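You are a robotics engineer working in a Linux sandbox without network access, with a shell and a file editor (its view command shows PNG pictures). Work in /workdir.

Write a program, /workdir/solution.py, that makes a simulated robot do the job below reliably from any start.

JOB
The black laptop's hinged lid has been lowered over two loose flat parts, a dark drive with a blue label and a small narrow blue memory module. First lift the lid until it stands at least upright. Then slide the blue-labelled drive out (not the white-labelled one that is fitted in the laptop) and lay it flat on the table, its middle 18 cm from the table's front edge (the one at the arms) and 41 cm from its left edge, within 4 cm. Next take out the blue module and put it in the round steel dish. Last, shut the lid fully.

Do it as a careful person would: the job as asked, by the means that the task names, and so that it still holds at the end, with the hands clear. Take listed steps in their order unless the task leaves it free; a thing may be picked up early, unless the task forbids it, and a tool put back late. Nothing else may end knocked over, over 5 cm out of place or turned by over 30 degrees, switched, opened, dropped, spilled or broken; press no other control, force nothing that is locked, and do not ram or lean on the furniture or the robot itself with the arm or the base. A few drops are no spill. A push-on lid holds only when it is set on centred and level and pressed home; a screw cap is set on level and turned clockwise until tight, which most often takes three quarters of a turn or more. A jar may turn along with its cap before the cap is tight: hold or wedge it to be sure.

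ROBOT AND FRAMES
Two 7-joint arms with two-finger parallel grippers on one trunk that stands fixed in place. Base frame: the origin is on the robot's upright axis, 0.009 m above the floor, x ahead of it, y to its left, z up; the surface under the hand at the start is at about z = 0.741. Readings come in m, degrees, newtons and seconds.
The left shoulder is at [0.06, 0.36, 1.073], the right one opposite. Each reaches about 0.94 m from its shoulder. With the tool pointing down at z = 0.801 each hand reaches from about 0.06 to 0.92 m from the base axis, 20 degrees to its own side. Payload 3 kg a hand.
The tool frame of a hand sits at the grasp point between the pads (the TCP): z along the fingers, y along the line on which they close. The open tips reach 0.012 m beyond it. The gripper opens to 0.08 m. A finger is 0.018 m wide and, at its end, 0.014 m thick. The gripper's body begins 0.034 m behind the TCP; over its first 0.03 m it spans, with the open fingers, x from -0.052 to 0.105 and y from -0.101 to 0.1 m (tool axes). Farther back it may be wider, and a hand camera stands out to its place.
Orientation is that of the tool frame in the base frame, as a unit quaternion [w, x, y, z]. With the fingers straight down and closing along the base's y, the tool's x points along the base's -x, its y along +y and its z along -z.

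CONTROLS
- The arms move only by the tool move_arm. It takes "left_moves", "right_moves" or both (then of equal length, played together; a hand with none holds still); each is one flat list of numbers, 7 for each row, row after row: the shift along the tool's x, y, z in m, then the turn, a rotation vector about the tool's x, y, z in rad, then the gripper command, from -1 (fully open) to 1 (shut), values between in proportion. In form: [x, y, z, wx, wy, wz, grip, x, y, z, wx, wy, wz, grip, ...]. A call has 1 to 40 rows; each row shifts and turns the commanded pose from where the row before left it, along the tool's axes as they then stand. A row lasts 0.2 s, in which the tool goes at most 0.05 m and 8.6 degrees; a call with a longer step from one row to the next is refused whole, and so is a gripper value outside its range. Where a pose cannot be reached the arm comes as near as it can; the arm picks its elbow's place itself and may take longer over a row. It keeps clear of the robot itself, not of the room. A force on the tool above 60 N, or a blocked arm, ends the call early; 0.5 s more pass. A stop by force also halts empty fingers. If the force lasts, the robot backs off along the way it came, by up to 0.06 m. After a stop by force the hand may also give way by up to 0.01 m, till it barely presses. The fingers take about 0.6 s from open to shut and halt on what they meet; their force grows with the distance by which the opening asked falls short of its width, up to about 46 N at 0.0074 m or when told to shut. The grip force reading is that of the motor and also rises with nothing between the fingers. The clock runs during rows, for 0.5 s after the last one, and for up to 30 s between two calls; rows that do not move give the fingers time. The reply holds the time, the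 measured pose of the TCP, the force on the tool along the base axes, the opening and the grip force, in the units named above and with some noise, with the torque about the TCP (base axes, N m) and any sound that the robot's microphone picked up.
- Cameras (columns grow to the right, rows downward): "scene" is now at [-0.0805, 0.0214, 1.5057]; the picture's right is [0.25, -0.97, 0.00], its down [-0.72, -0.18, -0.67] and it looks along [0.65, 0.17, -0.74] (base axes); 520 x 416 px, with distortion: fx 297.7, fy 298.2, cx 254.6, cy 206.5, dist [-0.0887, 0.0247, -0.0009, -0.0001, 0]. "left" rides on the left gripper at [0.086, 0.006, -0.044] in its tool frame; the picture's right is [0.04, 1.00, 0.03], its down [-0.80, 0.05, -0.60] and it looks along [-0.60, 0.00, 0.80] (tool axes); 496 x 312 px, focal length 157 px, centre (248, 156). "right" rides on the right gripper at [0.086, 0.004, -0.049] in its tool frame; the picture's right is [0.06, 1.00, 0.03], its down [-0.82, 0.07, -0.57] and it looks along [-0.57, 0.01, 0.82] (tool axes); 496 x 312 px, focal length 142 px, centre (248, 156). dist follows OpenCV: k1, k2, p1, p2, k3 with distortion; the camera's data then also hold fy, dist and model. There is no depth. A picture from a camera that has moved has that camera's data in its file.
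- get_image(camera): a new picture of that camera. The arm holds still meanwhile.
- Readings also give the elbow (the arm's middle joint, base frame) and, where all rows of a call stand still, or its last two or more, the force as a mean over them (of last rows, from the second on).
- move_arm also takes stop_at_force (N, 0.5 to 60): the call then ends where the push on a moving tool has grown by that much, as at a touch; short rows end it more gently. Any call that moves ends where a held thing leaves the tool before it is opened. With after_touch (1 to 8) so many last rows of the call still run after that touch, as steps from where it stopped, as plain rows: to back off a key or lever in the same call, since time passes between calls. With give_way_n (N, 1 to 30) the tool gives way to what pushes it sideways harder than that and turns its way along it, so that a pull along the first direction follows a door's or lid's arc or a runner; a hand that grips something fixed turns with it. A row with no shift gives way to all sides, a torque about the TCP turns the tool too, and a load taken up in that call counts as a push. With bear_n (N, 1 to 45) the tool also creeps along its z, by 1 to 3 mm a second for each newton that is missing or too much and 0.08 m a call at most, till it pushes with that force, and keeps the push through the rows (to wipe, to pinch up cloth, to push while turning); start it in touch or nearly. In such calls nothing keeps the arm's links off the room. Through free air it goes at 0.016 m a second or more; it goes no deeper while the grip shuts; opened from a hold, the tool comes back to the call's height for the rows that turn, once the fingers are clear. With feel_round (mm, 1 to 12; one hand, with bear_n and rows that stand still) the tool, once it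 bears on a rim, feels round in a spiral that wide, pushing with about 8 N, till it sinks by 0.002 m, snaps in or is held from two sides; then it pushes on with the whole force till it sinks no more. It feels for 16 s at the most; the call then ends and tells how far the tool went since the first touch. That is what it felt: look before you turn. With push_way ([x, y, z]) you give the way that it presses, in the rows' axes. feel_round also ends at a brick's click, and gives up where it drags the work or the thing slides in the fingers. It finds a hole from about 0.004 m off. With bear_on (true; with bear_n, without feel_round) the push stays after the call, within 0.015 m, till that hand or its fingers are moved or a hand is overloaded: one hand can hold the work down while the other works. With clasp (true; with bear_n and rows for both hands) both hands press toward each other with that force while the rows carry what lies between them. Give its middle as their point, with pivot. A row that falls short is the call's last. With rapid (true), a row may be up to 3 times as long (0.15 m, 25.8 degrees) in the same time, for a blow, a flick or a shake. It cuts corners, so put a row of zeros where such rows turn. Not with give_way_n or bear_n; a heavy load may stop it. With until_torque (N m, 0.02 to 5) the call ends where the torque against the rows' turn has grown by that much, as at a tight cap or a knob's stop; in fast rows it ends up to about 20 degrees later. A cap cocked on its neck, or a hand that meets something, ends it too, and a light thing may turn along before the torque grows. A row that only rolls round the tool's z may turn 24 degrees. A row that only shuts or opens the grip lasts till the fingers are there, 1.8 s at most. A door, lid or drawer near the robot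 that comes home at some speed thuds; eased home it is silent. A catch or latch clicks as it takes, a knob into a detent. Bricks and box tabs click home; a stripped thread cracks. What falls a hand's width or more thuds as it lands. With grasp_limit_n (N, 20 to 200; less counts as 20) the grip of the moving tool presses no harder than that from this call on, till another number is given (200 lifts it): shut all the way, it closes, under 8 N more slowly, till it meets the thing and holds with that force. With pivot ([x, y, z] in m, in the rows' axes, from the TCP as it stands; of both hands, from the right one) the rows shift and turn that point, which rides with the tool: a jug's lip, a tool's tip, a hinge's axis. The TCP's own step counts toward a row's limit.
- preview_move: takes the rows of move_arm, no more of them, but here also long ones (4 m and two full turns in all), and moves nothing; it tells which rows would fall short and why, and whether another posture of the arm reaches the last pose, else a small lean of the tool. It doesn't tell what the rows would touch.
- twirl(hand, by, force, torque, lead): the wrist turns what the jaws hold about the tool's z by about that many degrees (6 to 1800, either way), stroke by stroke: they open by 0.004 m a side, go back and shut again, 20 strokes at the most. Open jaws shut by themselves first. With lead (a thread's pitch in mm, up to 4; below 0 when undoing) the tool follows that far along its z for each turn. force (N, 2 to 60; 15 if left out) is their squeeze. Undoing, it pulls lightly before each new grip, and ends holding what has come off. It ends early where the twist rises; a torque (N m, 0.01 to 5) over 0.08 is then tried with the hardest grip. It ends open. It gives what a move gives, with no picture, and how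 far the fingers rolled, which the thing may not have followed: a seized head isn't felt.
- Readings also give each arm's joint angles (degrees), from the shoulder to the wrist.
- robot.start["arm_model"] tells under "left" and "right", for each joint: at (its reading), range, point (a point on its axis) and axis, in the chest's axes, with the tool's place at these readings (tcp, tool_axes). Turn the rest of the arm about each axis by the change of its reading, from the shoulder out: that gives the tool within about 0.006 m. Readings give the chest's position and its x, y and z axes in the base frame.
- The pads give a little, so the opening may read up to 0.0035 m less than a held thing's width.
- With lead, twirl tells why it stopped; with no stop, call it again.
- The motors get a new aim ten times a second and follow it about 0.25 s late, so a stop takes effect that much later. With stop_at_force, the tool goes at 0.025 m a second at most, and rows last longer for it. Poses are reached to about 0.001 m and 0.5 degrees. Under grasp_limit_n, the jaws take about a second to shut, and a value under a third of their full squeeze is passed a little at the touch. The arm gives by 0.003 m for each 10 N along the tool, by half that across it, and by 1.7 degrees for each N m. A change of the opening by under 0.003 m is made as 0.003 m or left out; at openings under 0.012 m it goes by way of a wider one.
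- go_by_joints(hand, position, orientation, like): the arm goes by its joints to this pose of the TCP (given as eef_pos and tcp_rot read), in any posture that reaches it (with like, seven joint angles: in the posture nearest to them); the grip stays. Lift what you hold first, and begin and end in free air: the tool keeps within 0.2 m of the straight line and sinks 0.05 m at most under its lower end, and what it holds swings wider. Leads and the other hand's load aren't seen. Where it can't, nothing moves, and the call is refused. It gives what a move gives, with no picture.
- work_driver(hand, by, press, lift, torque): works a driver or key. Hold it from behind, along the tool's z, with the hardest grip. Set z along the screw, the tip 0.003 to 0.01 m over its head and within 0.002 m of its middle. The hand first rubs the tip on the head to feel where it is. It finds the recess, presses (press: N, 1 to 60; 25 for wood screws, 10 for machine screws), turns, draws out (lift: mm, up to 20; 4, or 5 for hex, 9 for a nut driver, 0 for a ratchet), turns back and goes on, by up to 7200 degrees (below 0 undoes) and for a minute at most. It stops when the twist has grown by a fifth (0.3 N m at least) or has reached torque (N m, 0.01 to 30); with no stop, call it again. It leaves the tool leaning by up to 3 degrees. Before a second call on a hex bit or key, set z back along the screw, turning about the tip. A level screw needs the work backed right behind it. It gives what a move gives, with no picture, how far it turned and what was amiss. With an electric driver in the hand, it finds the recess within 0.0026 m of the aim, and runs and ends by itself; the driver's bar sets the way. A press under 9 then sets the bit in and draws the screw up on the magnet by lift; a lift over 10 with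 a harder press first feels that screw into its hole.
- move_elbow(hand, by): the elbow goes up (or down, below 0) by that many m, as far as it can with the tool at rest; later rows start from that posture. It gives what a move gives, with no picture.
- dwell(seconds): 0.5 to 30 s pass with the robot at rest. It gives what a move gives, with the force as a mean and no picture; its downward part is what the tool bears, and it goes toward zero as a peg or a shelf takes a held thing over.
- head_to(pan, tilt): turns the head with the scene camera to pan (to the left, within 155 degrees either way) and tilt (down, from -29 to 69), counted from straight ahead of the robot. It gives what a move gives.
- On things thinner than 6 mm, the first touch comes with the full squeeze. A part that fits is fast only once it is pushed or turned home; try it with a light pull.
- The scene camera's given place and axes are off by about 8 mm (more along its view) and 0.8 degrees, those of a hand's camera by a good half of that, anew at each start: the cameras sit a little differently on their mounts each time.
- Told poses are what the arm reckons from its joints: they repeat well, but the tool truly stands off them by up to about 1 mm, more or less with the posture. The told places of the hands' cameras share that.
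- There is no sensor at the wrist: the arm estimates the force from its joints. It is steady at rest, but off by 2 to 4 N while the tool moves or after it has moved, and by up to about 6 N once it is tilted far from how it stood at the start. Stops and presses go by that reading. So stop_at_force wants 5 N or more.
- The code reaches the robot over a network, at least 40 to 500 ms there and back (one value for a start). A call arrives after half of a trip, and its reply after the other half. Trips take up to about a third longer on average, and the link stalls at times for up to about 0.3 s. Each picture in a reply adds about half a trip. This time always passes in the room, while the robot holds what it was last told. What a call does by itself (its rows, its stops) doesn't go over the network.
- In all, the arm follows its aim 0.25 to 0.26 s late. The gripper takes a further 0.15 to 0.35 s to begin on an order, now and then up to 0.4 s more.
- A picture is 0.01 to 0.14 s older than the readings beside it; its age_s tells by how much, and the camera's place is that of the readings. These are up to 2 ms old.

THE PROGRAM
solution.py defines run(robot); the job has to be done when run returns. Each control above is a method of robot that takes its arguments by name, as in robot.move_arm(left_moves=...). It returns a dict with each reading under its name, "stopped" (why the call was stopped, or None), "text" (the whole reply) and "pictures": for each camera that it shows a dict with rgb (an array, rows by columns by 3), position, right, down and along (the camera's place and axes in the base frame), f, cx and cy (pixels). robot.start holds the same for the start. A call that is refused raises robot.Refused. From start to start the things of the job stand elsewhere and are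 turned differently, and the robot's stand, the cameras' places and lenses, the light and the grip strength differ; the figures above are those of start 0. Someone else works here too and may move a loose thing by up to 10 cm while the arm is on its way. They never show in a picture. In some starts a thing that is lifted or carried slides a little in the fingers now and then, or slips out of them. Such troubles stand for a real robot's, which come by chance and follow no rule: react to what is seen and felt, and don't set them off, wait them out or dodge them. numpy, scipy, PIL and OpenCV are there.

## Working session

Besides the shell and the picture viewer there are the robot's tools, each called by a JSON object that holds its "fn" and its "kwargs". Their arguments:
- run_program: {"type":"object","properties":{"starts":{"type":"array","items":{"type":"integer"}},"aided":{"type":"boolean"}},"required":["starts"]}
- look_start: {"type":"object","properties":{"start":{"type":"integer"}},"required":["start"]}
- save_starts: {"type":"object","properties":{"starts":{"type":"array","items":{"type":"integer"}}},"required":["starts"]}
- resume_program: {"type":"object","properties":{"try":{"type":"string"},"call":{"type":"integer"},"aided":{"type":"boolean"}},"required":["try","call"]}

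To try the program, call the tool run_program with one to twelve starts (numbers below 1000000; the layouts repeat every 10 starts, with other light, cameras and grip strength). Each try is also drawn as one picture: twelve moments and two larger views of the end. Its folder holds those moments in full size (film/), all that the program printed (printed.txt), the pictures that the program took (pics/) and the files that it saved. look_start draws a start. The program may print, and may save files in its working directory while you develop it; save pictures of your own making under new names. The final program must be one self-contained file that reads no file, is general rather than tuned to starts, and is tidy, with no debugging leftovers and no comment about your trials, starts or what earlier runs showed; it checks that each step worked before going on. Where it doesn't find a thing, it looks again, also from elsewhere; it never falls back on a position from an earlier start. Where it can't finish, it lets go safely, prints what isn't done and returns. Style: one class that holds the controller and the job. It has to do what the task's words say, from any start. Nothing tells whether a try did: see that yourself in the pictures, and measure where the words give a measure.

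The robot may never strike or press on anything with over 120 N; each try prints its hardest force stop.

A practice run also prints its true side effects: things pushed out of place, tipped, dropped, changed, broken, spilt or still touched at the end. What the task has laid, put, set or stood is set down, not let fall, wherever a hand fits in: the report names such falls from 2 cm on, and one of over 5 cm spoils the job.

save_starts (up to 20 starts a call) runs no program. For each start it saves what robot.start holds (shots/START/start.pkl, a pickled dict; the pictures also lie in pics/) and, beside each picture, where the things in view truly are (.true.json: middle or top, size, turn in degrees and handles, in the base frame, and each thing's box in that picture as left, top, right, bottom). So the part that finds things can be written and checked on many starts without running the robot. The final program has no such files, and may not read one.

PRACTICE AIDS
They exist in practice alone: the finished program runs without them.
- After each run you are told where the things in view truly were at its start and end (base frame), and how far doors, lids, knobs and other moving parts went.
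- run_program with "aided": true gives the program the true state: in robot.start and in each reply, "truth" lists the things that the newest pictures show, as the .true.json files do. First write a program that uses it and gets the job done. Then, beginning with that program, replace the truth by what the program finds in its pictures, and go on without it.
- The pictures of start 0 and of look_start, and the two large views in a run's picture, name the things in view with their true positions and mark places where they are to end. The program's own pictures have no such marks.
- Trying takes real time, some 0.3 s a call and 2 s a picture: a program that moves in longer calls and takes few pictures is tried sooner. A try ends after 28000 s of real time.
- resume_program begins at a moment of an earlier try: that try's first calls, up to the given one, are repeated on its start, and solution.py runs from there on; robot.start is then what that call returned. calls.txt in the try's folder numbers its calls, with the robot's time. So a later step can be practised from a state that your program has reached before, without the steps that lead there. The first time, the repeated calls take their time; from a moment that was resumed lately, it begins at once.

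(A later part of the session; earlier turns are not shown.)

{"fn": "run_program", "kwargs": {"starts": [19,10], "aided": true}}

```text
start 19: the program crashed; ended at 5 s after 4 calls; force stops 0; side effects: none; picture: runs/010_start19/film.png
truly, at the start (base frame, m): laptop screen lid middle [0.799, -0.05, 0.788], turned to 15.0 degrees (shut 0.0, open 130.0); solid state drive middle [0.774, -0.126, 0.757], turned -129.0 degrees; table front strip top [0.403, -0.416, 0.743], turned -97.0 degrees; steel screw dish middle [0.502, 0.139, 0.754], turned 114.0 degrees; tweezer leaf middle [0.665, -0.311, 0.748], turned to -0.0 degrees (shut 0.0, open 3.0); steel tweezers middle [0.669, -0.308, 0.743], turned 40.0 degrees; yellow-capped precision screwdriver middle [0.751, -0.334, 0.748], turned -1.0 degrees; clear purple screwdriver middle [0.67, 0.14, 0.748], turned 37.0 degrees; right laptop speaker middle [0.719, -0.124, 0.749], turned -81.0 degrees; long black and orange screwdriver middle [0.826, -0.262, 0.751], turned -5.0 degrees; thick black screwdriver middle [0.82, -0.279, 0.752], turned -1.0 degrees
truly, at the end (base frame, m): laptop screen lid middle [0.799, -0.05, 0.788], turned to 15.0 degrees (shut 0.0, open 130.0); solid state drive middle [0.774, -0.126, 0.757], turned -129.0 degrees; table front strip top [0.403, -0.416, 0.743], turned -97.0 degrees; blue memory module middle [0.791, 0.019, 0.751], turned -178.0 degrees; steel screw dish middle [0.502, 0.139, 0.754], turned 114.0 degrees; tweezer leaf middle [0.665, -0.311, 0.748], turned to -0.0 degrees (shut 0.0, open 3.0); steel tweezers middle [0.669, -0.308, 0.743], turned 40.0 degrees; keyboard ribbon end middle [0.666, -0.552, 0.764], turned to -0.0 degrees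 (shut 0.0, open 80.0); keyboard ribbon fold middle [0.656, -0.563, 0.759], turned to -1.6 degrees (shut 0.0, open 80.0); old laptop keyboard middle [0.598, -0.621, 0.746], turned -53.0 degrees; laptop top case middle [0.603, -0.616, 0.747], turned -53.0 degrees; silver foil tape middle [0.637, -0.619, 0.749], turned to -0.0 degrees (shut 0.0, open 150.0)
truly, parts that move: laptop screen lid turns from 0 (shut) to 130 (open) degrees: 15 at the start, 15 to 15 on the way, 15 at the end; tweezer leaf turns from 0 (shut) to 3 (open) degrees: -0 at the start, -0 to -0 on the way, -0 at the end; keyboard ribbon end turns from 0 (shut) to 80 (open) degrees: -0 at the start, -0 to -0 on the way, -0 at the end; keyboard ribbon fold turns from 0 (shut) to 80 (open) degrees: -1.6 at the start, -1.6 to -1.6 on the way, -1.6 at the end; silver foil tape turns from 0 (shut) to 150 (open) degrees: -0 at the start, -0 to -0 on the way, -0 at the end
Traceback (most recent call last):
  File "solution.py", line 884, in run
    LaptopJob(robot).run()
    ~~~~~~~~~~~~~~~~~~~~^^
  File "solution.py", line 875, in run
    step()
    ~~~~^^
  File "solution.py", line 901, in g
    r = f(self, *a, **k); after(self, r, *a, **k); return r
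  File "solution.py", line 442, in survey
    self.feel_table("right", spot)
    ~~~~~~~~~~~~~~~^^^^^^^^^^^^^^^
  File "solution.py", line 468, in feel_table
    self.travel(hand, (self.above(spot, 0.15), down), (self.above(spot, 0.035 + TIP), down))
    ~~~~~~~~~~~^^^^^^^^^^^^^^^^^^^^^^^^^^^^^^^^^^^^^^^^^^^^^^^^^^^^^^^^^^^^^^^^^^^^^^^^^^^^^
  File "solution.py", line 386, in travel
    stopped = self.move(hand, *poses, step=step)
  File "solution.py", line 375, in move
    return self.play(hand, self.rows(hand, poses, step), **options)
                           ~~~~~~~~~^^^^^^^^^^^^^^^^^^^
  File "solution.py", line 354, in rows
    position, axes = self.pose(hand)
                     ~~~~~~~~~^^^^^^
  File "solution.py", line 343, in pose
    w, x, y, z = self.readings[hand + "_tcp_rot"]
                 ~~~~~~~~~~~~~^^^^^^^^^^^^^^^^^^^
KeyError: 'right_tcp_rot'

start 10: the program crashed; ended at 6 s after 4 calls; force stops 0; side effects: none; picture: runs/010_start10/film.png
truly, at the start (base frame, m): laptop screen lid middle [0.736, 0.161, 0.787], turned to 15.0 degrees (shut 0.0, open 130.0); solid state drive middle [0.745, 0.078, 0.755], turned 166.0 degrees; table front strip top [0.43, -0.286, 0.741], turned -83.0 degrees; steel screw dish middle [0.31, 0.231, 0.752], turned -64.0 degrees; clear purple screwdriver middle [0.658, 0.37, 0.746], turned 61.0 degrees; green socket board middle [0.694, 0.295, 0.75], turned -58.0 degrees; tweezer leaf middle [0.63, -0.122, 0.746], turned to -0.0 degrees (shut 0.0, open 3.0); steel tweezers middle [0.633, -0.118, 0.742], turned 52.0 degrees
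truly, at the end (base frame, m): laptop screen lid middle [0.736, 0.161, 0.787], turned to 15.0 degrees (shut 0.0, open 130.0); solid state drive middle [0.745, 0.078, 0.755], turned 166.0 degrees; table front strip top [0.43, -0.286, 0.741], turned -83.0 degrees; blue memory module middle [0.702, 0.222, 0.749], turned -161.0 degrees; steel screw dish middle [0.31, 0.231, 0.752], turned -64.0 degrees; clear purple screwdriver middle [0.658, 0.37, 0.746], turned 61.0 degrees; old laptop keyboard middle [0.675, -0.446, 0.744], turned -29.0 degrees; laptop top case middle [0.677, -0.439, 0.745], turned -29.0 degrees; keyboard ribbon fold middle [0.703, -0.369, 0.757], turned to -1.6 degrees (shut 0.0, open 80.0); green socket board middle [0.694, 0.295, 0.75], turned -58.0 degrees
truly, parts that move: laptop screen lid turns from 0 (shut) to 130 (open) degrees: 15 at the start, 15 to 15 on the way, 15 at the end; tweezer leaf turns from 0 (shut) to 3 (open) degrees: -0 at the start, -0 to -0 on the way, -0 at the end; keyboard ribbon fold turns from 0 (shut) to 80 (open) degrees: -1.6 at the start, -1.6 to -1.6 on the way, -1.6 at the end; silver foil tape turns from 0 (shut) to 150 (open) degrees: -0 at the start, -0 to -0 on the way, -0 at the end
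Traceback (most recent call last):
  File "solution.py", line 884, in run
    LaptopJob(robot).run()
    ~~~~~~~~~~~~~~~~~~~~^^
  File "solution.py", line 875, in run
    step()
    ~~~~^^
  File "solution.py", line 901, in g
    r = f(self, *a, **k); after(self, r, *a, **k); return r
  File "solution.py", line 442, in survey
    self.feel_table("right", spot)
    ~~~~~~~~~~~~~~~^^^^^^^^^^^^^^^
  File "solution.py", line 468, in feel_table
    self.travel(hand, (self.above(spot, 0.15), down), (self.above(spot, 0.035 + TIP), down))
    ~~~~~~~~~~~^^^^^^^^^^^^^^^^^^^^^^^^^^^^^^^^^^^^^^^^^^^^^^^^^^^^^^^^^^^^^^^^^^^^^^^^^^^^^
  File "solution.py", line 386, in travel
    stopped = self.move(hand, *poses, step=step)
  File "solution.py", line 375, in move
    return self.play(hand, self.rows(hand, poses, step), **options)
                           ~~~~~~~~~^^^^^^^^^^^^^^^^^^^
  File "solution.py", line 354, in rows
    position, axes = self.pose(hand)
                     ~~~~~~~~~^^^^^^
  File "solution.py", line 343, in pose
    w, x, y, z = self.readings[hand + "_tcp_rot"]
                 ~~~~~~~~~~~~~^^^^^^^^^^^^^^^^^^^
KeyError: 'right_tcp_rot'
```

```bash
cd /workdir && sed -n 1,450p dev/main.py
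```

```text
"""Open the laptop, take out the loose drive and the blue memory module, and shut the lid again.

The laptop is light and its hinge can be stiff, so one hand pins the base while the other works the
lid. Things are found by fitting their shapes to the pictures; heights are found by touch.
Lengths are in m and angles in degrees, all in the robot's base frame.
"""
from types import SimpleNamespace

import cv2
import numpy as np
from scipy import ndimage
from scipy.optimize import least_squares
from scipy.spatial.transform import Rotation

UP = np.array([0.0, 0.0, 1.0])

# The robot.
SIDE = {"left": 1, "right": -1}
SHOULDER = {hand: np.array([0.06, 0.36 * side, 1.073]) for hand, side in SIDE.items()}
TIP = 0.012                                         # from the TCP to the finger tips
OPEN = 0.08
USUAL_POSTURE = [15, 25, 0, 110, -20, 35, -45]
CAMERA_UP_POSTURE = [20, 20, 15, 125, -110, 45, -35]
ROUGH_TABLE_HEIGHT = 0.741                          # used until the table has been touched

# The things. Outlines are boxes: from and to along [away from the hinge, left, thickness].
HINGE_HEIGHT = 0.017
BASE_DEPTH, RIM_HEIGHT = 0.1984, 0.014
LID_LENGTH, LID_THICKNESS, HALF_WIDTH = 0.195, 0.0062, 0.150
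BASE_BOX = np.array([[0.0, -HALF_WIDTH, 0.002], [BASE_DEPTH, HALF_WIDTH, RIM_HEIGHT]])
LID_BOX = np.array([[0.002, -HALF_WIDTH, 0.0], [LID_LENGTH, HALF_WIDTH, LID_THICKNESS]])
DISH_RADIUS, DISH_HEIGHT, DISH_FLOOR = 0.058, 0.022, 0.004
# blue: size of the blue area; seat: height of what the part lies on in the laptop;
# lowest: how far down the finger tips may go there without taking hold of what is fitted below.
DRIVE = SimpleNamespace(name="drive", blue=(0.080, 0.060), width=0.070, thickness=0.007,
                        seat=0.010, lowest=0.0112, opening=OPEN, squeeze=40, within=0.02)
MODULE = SimpleNamespace(name="module", blue=(0.068, 0.022), width=0.022, thickness=0.002,
                         seat=0.007, lowest=0.0, opening=0.036, squeeze=25, within=0.018)

# The job.
DRIVE_FROM_FRONT, DRIVE_FROM_LEFT = 0.18, 0.41
HALF_OPEN, WIDE_OPEN = 65, 103
ROOM_FOR_HAND = 55                                  # from this lid angle on a hand can stand on the rim
PIN_FORCE = 40


# ---------------------------------------------------------------- geometry

def unit(vector):
    return vector / np.linalg.norm(vector)


def between(first, second, angle):
    """The direction that lies `angle` from `first` toward `second`, which is square to it."""
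    return first * np.cos(np.radians(angle)) + second * np.sin(np.radians(angle))


def heading(angle):
    return np.array([np.cos(np.radians(angle)), np.sin(np.radians(angle)), 0.0])


def apart(first, second):
    """The distance between two places, seen from above."""
    return np.hypot(first[0] - second[0], first[1] - second[1])


def tool_axes(fingers, closing):
    return np.column_stack([np.cross(closing, fingers), closing, fingers])


def pointing_down(yaw, lean=0):
    """Tool axes with the camera looking toward `yaw` and the fingers leaning that way."""
    return tool_axes(between(-UP, heading(yaw), lean), heading(yaw + 90))


def level_grid(centre, span, cell):
    steps = np.arange(-span, span, cell)
    x, y = np.meshgrid(steps, steps)
    return centre + np.stack([x, y, 0 * x], -1)


def enclosing_rectangle(points):
    """Middle, (length, width) and yaw of the smallest rectangle round level points."""
    middle, size, yaw = cv2.minAreaRect((1000 * points[:, :2]).astype(np.float32))
    return np.array(middle) / 1000, np.sort(size)[::-1] / 1000, yaw + 90 * (size[1] > size[0])


# ---------------------------------------------------------------- pictures

def make_view(picture):
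    """A white-balanced picture with its camera and its colour classes."""
    rgb = cv2.GaussianBlur(np.asarray(picture["rgb"], np.float32), (0, 0), 0.6) + 1
    pale = rgb[np.ptp(rgb, axis=2) < 0.3 * rgb.max(axis=2)]
    white = np.median(pale[pale.sum(1) >= np.percentile(pale.sum(1), 90)], axis=0)
    r, g, b = (rgb * white.mean() / white).transpose(2, 0, 1)
    redness = (r - g) / (r + g + 30)
    return SimpleNamespace(
        r=r, g=g, b=b, white=white.mean(), redness=redness,
        wood=(redness > 0.11) & (r - b > 0.2 * (r + b + 30)),
        blue=(b - g > 0.06 * (b + g + 30)) & (b - r > 0.16 * (b + r + 30)),
        place=np.array(picture["position"]),
        axes=np.array([picture["right"], picture["down"], picture["along"]]),
        focal=np.array([picture["f"], picture.get("fy", picture["f"])]),
        centre=np.array([picture["cx"], picture["cy"]]) - 0.5,
        lens=picture.get("dist", np.zeros(5)))


def remounted(view, tool, error):
    """The view with its camera shifted (m) and turned (rad) by `error`, given in the tool's axes."""
    turn = Rotation.from_rotvec(tool @ error[3:]).as_matrix()
    return SimpleNamespace(**{**vars(view), "place": view.place + tool @ error[:3], "axes": view.axes @ turn.T})


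def project(view, points):
    local = (points - view.place) @ view.axes.T
    depth = np.maximum(local[..., 2], 1e-4)
    x, y = local[..., 0] / depth, local[..., 1] / depth
    k1, k2, p1, p2, k3 = view.lens
    rr = np.minimum(x * x + y * y, 2.5)
    radial = 1 + rr * (k1 + rr * (k2 + rr * k3))
    bent = [x * radial + 2 * p1 * x * y + p2 * (rr + 2 * x * x), y * radial + 2 * p2 * x * y + p1 * (rr + 2 * y * y)]
    return np.stack(bent, -1) * view.focal + view.centre


def sample(image, pixels):
    pixels = np.clip(pixels, -100, 10000).astype(np.float32)
    return cv2.remap(np.asarray(image, np.float32), pixels, None, cv2.INTER_LINEAR)


def project_edges(view, points, along, outward):
    """Pixels of points on edges, their outward normals in the picture, and which are in view."""
    pixels = project(view, points)
    tangents = project(view, points + 1e-4 * along) - pixels
    normals = tangents[:, ::-1] * [1, -1] / (np.linalg.norm(tangents, axis=1, keepdims=True) + 1e-12)
    normals *= np.sign((normals * (project(view, points + 1e-4 * outward) - pixels)).sum(1, keepdims=True))
    return pixels, normals, ((pixels > 3) & (pixels < np.array(view.r.shape[::-1]) - 4)).all(1)


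def fit_outline(outline, guess, spread, contrast, inside, outside, reaches):
    """Adjust parameters until outline(parameters) lies on the picture's edges.

    An edge is where `contrast` rises from class `inside` to class `outside`; it is sought within each of
    `reaches` (pixels) in turn. Returns the parameters, the points that lie on an edge and those in view.
    """
    change = np.zeros(len(guess))
    for reach in reaches:
        pixels, normals, visible = outline(guess + change * spread)
        offsets = np.arange(-reach - 3, reach + 3.1, 0.25)
        across = pixels[:, None] + offsets[:, None] * normals[:, None]
        rise = ndimage.gaussian_filter1d(sample(contrast, across), 4, order=1, mode="nearest")[:, 12:-12]
        rise *= (sample(inside, across)[:, :-24] > 0.5) & (sample(outside, across)[:, 24:] > 0.5)
        offset = offsets[12 + rise.argmax(1)]
        found = visible & (rise.max(1) > 0.5) & (np.abs(offset) < reach)
        edges = pixels + offset[:, None] * normals

        def misses(trial):
            return ((outline(guess + trial * spread)[0] - edges) * normals).sum(1)

        def cost(trial):
            miss = misses(trial)[found] / max(0.6, reach / 5)
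            return np.r_[2 * np.sign(miss) * np.sqrt(np.log1p(miss ** 2)), trial]

        change = least_squares(cost, change, max_nfev=15).x
    return guess + change * spread, found & (np.abs(misses(change)) < 1.5), visible


def best_match(marks, grid, template, yaws):
    """Score, place and yaw at which template(along, across) best matches marks on a level grid."""
    cell = grid[0, 1, 0] - grid[0, 0, 0]
    steps = cell * np.arange(-round(0.085 / cell), round(0.085 / cell) + 1)
    x, y = np.meshgrid(steps, steps)
    matches = []
    for yaw in yaws:
        kernel = template(between(x, y, yaw), between(y, -x, yaw))
        scores = cv2.filter2D(marks, -1, kernel / kernel[kernel > 0].sum(), borderType=cv2.BORDER_CONSTANT)
        matches.append((scores.max(), grid.reshape(-1, 3)[scores.argmax()], yaw))
    return max(matches, key=lambda match: match[0])


# ---------------------------------------------------------------- finding things (None: not found)

def find_mount_error(view, position, tool):
    """How a hand camera sits off its told place, from the open finger tips seen against the table."""
    edges = [[[0.009, side * y, 0.0097], [0, 1, 0], [0, 0, 1]]
             for side in (-1, 1) for y in np.linspace(0.042, 0.051, 10)]
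    edges += [[[0.009, side * 0.0538, z], [0, 0, 1], [0, side, 0]]
              for side in (-1, 1) for z in np.linspace(-0.002, 0.007, 10)]
    points, along, outward = np.array(edges).transpose(1, 0, 2) @ tool.T
    error, on_edge, _ = fit_outline(
        lambda error: project_edges(remounted(view, tool, error), position + points, along, outward),
        np.zeros(6), np.repeat([0.004, 0.006], 3), view.r - view.b, ~view.wood, view.wood, (26, 16, 8, 3))
    return error if on_edge.reshape(4, -1).sum(1).min() >= 6 else None


def table_top(view):
    """The table's pixels, told strictly from a brownish floor."""
    return view.redness > 0.7 * np.percentile(view.redness, 95)


def find_table_roughly(view, height):
    """x, y and yaw of the table's front left corner."""
    grid = level_grid(np.array([0.65, 0.1, height]), 0.6, 0.004)
    top = ndimage.binary_opening(sample(table_top(view), project(view, grid)) > 0.5, iterations=3)
    labels, count = ndimage.label(top)
    if count == 0:
        return None
    points = grid[labels == 1 + np.bincount(labels.ravel())[1:].argmax()]
    yaw = (enclosing_rectangle(points)[2] + 45) % 90 - 45
    deep, left = heading(yaw), heading(yaw + 90)
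    return np.r_[((points @ deep).min() * deep + (points @ left).max() * left)[:2], yaw]


def fit_table(view, guess, height):
    """The table's front left corner, from its two edges seen from above."""
    steps = np.linspace(0.05, 0.5, 30)[:, None]

    def outline(corner):
        deep, left = np.tile(heading(corner[2]), (30, 1)), np.tile(heading(corner[2] + 90), (30, 1))
        points = np.r_[corner[:2], height] + np.r_[-steps * left, steps * deep]
        return project_edges(view, points, np.r_[left, deep], np.r_[-deep, left])

    top = table_top(view)
    corner, on_edge, _ = fit_outline(outline, guess, np.array([0.05, 0.05, 5]), view.g - view.r, top, ~top, (40, 12, 4))
    return corner if on_edge.reshape(2, -1).sum(1).min() >= 12 else None


def find_bare_spot(view, near):
    """A place on the table with room round it for the open fingers."""
    grid = level_grid(near, 0.25, 0.005)
    bare = ndimage.binary_closing(sample(table_top(view), project(view, grid)) > 0.5)
    room = np.minimum(0.005 * ndimage.distance_transform_edt(bare), 0.14)
    return grid.reshape(-1, 3)[(room - 0.2 * np.linalg.norm(grid - near, axis=2)).argmax()]


# Points on the long edges of a unit box, the edges' directions, and the normals of the faces beside them.
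BOX_EDGES = np.array(
    [[[u, a, b], [1, 0, 0], [0, 2 * a - 1, 0], [0, 0, 2 * b - 1]]
     for u in np.linspace(0.08, 0.92, 16) for a in (0, 1) for b in (0, 1)]
    + [[[a, u, b], [0, 1, 0], [2 * a - 1, 0, 0], [0, 0, 2 * b - 1]]
       for u in np.linspace(0.05, 0.95, 24) for a in (0, 1) for b in (0, 1)]).transpose(1, 0, 2)


def laptop_outline(view, laptop, height):
    """The silhouette of a laptop given as x and y of the hinge's middle, yaw and lid angle."""
    foot, front, left = np.r_[laptop[:2], height], -heading(laptop[2]), heading(laptop[2] + 90)
    lid_axes = np.array([between(front, UP, laptop[3]), left, between(front, UP, laptop[3] + 90)])
    base, lid = (foot, np.array([front, left, UP]), BASE_BOX), (foot + HINGE_HEIGHT * UP, lid_axes, LID_BOX)
    shares, along, face, next_face = BOX_EDGES
    pieces = []
    for (origin, axes, box), (other_origin, other_axes, other_box) in ((base, lid), (lid, base)):
        points = origin + (box[0] + shares * (box[1] - box[0])) @ axes
        rays = points - view.place
        pixels, normals, visible = project_edges(view, points, along @ axes, (face + next_face) @ axes)
        on_contour = (rays * (face @ axes)).sum(1) * (rays * (next_face @ axes)).sum(1) < 0
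        walls = other_box + [[-0.004], [0.004]] - other_axes @ (view.place - other_origin)
        crossings = walls[:, None] / (rays @ other_axes.T + 1e-12)
        past_other = crossings.min(0).max(1) > crossings.max(0).min(1)
        pieces.append((pixels, normals, visible & on_contour & past_other))
    return [np.concatenate(piece) for piece in zip(*pieces)]


def fit_laptop(view, guess, height, lid_spread):
    """The laptop near a guess, and the share of its outline that lies on edges in the picture."""
    laptop, on_edge, visible = fit_outline(
        lambda laptop: laptop_outline(view, laptop, height), guess, np.array([0.02, 0.02, 8, lid_spread]),
        view.r - 0.7 * view.b, ~view.wood & (view.r < 0.75 * view.white), view.wood | (view.r > 0.6 * view.white),
        (14, 6, 3))
    return laptop, on_edge.sum() / max(visible.sum(), 60)


def search_laptop(view, around, height, span, turn, lid_angles):
    """The laptop anywhere within `span` and `turn` of x, y and yaw in `around`."""
    dark = np.float32(~view.wood & (view.g < 0.5 * view.white))

    def likeness(laptop):
        pixels, normals, visible = laptop_outline(view, laptop, height)
        if visible.sum() < 40:
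            return 0
        margin = 0.02 * view.focal[0] / np.linalg.norm(np.r_[laptop[:2], height] - view.place)
        pixels, outward = pixels[visible], margin * normals[visible]
        inner, core, outer = sample(dark, np.stack([pixels - outward, (pixels + pixels.mean(0)) / 2, pixels + outward]))
        return (inner * (1 - outer)).mean() + 0.5 * core.mean()

    shifts = np.arange(-span, span + 0.01, 0.03)
    guesses = [np.r_[around[:3] + [x, y, yaw], lid]
               for x in shifts for y in shifts for yaw in range(-turn, turn + 1, 15) for lid in lid_angles]
    fits = [fit_laptop(view, guess, height, 10) for guess in sorted(guesses, key=likeness)[-6:]]
    laptop, share = max(fits, key=lambda fit: fit[1])
    return laptop if share > 0.55 else None


def find_dish(view, around, span):
    """The dish's middle; `around` lies at the height of its rim."""
    def template(x, y):
        return np.where(np.hypot(x, y) < DISH_RADIUS, 1.0, -1.0 * (np.hypot(x, y) < 1.42 * DISH_RADIUS))

    grid = level_grid(around, span, 0.002)
    steel = np.where(view.wood, -1.0, view.r > 0.22 * view.white)
    score, middle, _ = best_match(sample(steel, project(view, grid)), grid, template, [0])
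    return middle if score > 1.05 else None


def find_part(view, part, around, span):
    """Middle and yaw of a part's blue area; `around` lies at the height of its top."""
    def beyond(along, across):
        return np.maximum(np.abs(along) - part.blue[0] / 2, np.abs(across) - part.blue[1] / 2)

    def template(along, across):
        outside = beyond(along, across)
        return (outside < 0.001) - 2.5 * ((outside > 0.005) & (outside < 0.018))

    grid = level_grid(around, span, 0.002)
    score, middle, yaw = best_match(sample(view.blue, project(view, grid)), grid, template, range(0, 180, 5))
    grid = level_grid(middle, 0.07, 0.0005)
    near = beyond((grid - middle) @ heading(yaw), (grid - middle) @ heading(yaw + 90)) < 0.009
    points = grid[near & ndimage.binary_opening(sample(view.blue, project(view, grid)) > 0.5, iterations=2)]
    if score < 0.06 or len(points) < 20:
        return None
    centre, size, yaw = enclosing_rectangle(points)
    if np.any(size / part.blue < 0.75) or np.any(size / part.blue > 1.45):
        return None
    return np.r_[centre, around[2]], yaw


class LaptopJob:
    """The controller and the job. A step that cannot be done raises RuntimeError."""

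    def __init__(self, robot):
        self.robot = robot
        self.readings = robot.start
        self.opening = {hand: OPEN for hand in SIDE}
        self.mount_error = {}
        self.table = ROUGH_TABLE_HEIGHT
        self.laptop = None                          # x and y of the hinge's middle, yaw, lid angle
        self.dish = None
        self.drive_goal = None
        self.seen_at = {}
        self.carrying = None                        # the hand that holds a part

    # ------------------------------------------------------------ controller

    def pose(self, hand):
        w, x, y, z = self.readings[hand + "_tcp_rot"]
        return np.array(self.readings[hand + "_eef_pos"]), Rotation.from_quat([x, y, z, w]).as_matrix()

    def tip_height(self, hand):
        return self.pose(hand)[0][2] - TIP - self.table

    def above(self, place, height):
        return np.array([place[0], place[1], self.table + height])

    def rows(self, hand, poses, step=0.045, turn_step=8):
        """Rows of move_arm that lead the hand in straight lines through (position, axes) poses."""
        position, axes = self.pose(hand)
        rows = []
        for target, target_axes in poses:
            shift, turn = target - position, Rotation.from_matrix(axes.T @ target_axes).as_rotvec()
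            count = 1 + int(max(np.linalg.norm(shift) / step, np.degrees(np.linalg.norm(turn)) / turn_step))
            for _ in range(count):
                rows.append([*(axes.T @ shift / count), *(turn / count), 1 - 2 * self.opening[hand] / OPEN])
                axes = axes @ Rotation.from_rotvec(turn / count).as_matrix()
            position = target
        return np.array(rows)

    def play(self, hand, rows, **options):
        """Run rows; returns why they were stopped, or None."""
        for first in range(0, len(rows), 40):
            moves = {hand + "_moves": rows[first:first + 40].ravel().tolist()}
            self.readings = self.robot.move_arm(**moves, **options)
            if self.readings["stopped"]:
                return self.readings["stopped"]
        return None

    def move(self, hand, *poses, step=0.045, **options):
        return self.play(hand, self.rows(hand, poses, step), **options)

    def shift(self, hand, by, step=0.02, **options):
        position, axes = self.pose(hand)
        return self.move(hand, (position + by, axes), step=step, **options)

    def stand(self, hand, count, **options):
        return self.play(hand, np.tile([0, 0, 0, 0, 0, 0, 1 - 2 * self.opening[hand] / OPEN], (count, 1)), **options)

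    def travel(self, hand, *poses, step=0.045):
        """Move through free air and make sure of having arrived."""
        stopped = self.move(hand, *poses, step=step)
        if not stopped and np.linalg.norm(self.pose(hand)[0] - poses[-1][0]) > 0.003:
            stopped = self.move(hand, poses[-1], step=0.02)
        if stopped or np.linalg.norm(self.pose(hand)[0] - poses[-1][0]) > 0.02:
            raise RuntimeError(f"the {hand} hand did not get where it had to ({stopped or 'out of reach'})")

    def change_posture(self, hand, pose, posture):
        x, y, z, w = Rotation.from_matrix(pose[1]).as_quat().tolist()
        self.readings = self.robot.go_by_joints(
            hand=hand, position=pose[0].tolist(), orientation=[w, x, y, z], like=posture)
        if self.readings["stopped"]:
            raise RuntimeError(f"the {hand} arm was stopped ({self.readings['stopped']})")

    def touch_down(self, hand, lowest, force=6):
        """Lower the finger tips slowly, to the height `lowest` at most; tells whether they met something.

        The force reading wanders, so a stop counts only if the next one comes at the same height.
        """
        last_stop = np.inf
        for _ in range(6):
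            if not self.shift(hand, (lowest - self.tip_height(hand)) * UP, step=0.0012, stop_at_force=force):
                return self.tip_height(hand) > last_stop - 0.001
            if self.tip_height(hand) > last_stop - 0.001:
                break
            last_stop = self.tip_height(hand)
        return True

    def grip(self, hand, opening, **options):
        self.opening[hand] = opening
        self.stand(hand, 4, **options)

    def rest_pose(self, hand):
        return self.above([0.42, 0.40 * SIDE[hand]], 0.33), pointing_down(0)

    def rest(self, hand):
        """Rise, and go to the hand's own side, out of the other's way and the scene camera's view."""
        position, axes = self.pose(hand)
        if np.linalg.norm(position - self.rest_pose(hand)[0]) > 0.02:
            self.opening[hand] = OPEN
            risen = np.r_[position[0] - 0.03, position[1], max(position[2], self.table + 0.15)]
            self.travel(hand, (risen, axes), self.rest_pose(hand))

    def look(self, camera):
        self.readings = self.robot.get_image(camera=camera)
        view = make_view(self.readings["pictures"][camera])
        if camera in self.mount_error:
            view = remounted(view, self.pose(camera)[1], self.mount_error[camera])
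        return view

    # ------------------------------------------------------------ getting to know the table

    def survey(self):
        for hand in SIDE:
            self.rest(hand)
        view, corner = self.look_over_table()
        spot = find_bare_spot(view, self.on_table(corner, DRIVE_FROM_FRONT, DRIVE_FROM_LEFT))
        self.feel_table("right", spot)
        self.calibrate_camera("right", spot)
        self.rest("right")
        self.calibrate_camera("left", spot)
        self.measure_table_edges("left", corner)

    def on_table(self, corner, from_front, from_left, height=0.0):
        return self.above(corner, height) + from_front * heading(corner[2]) - from_left * heading(corner[2] + 90)
```

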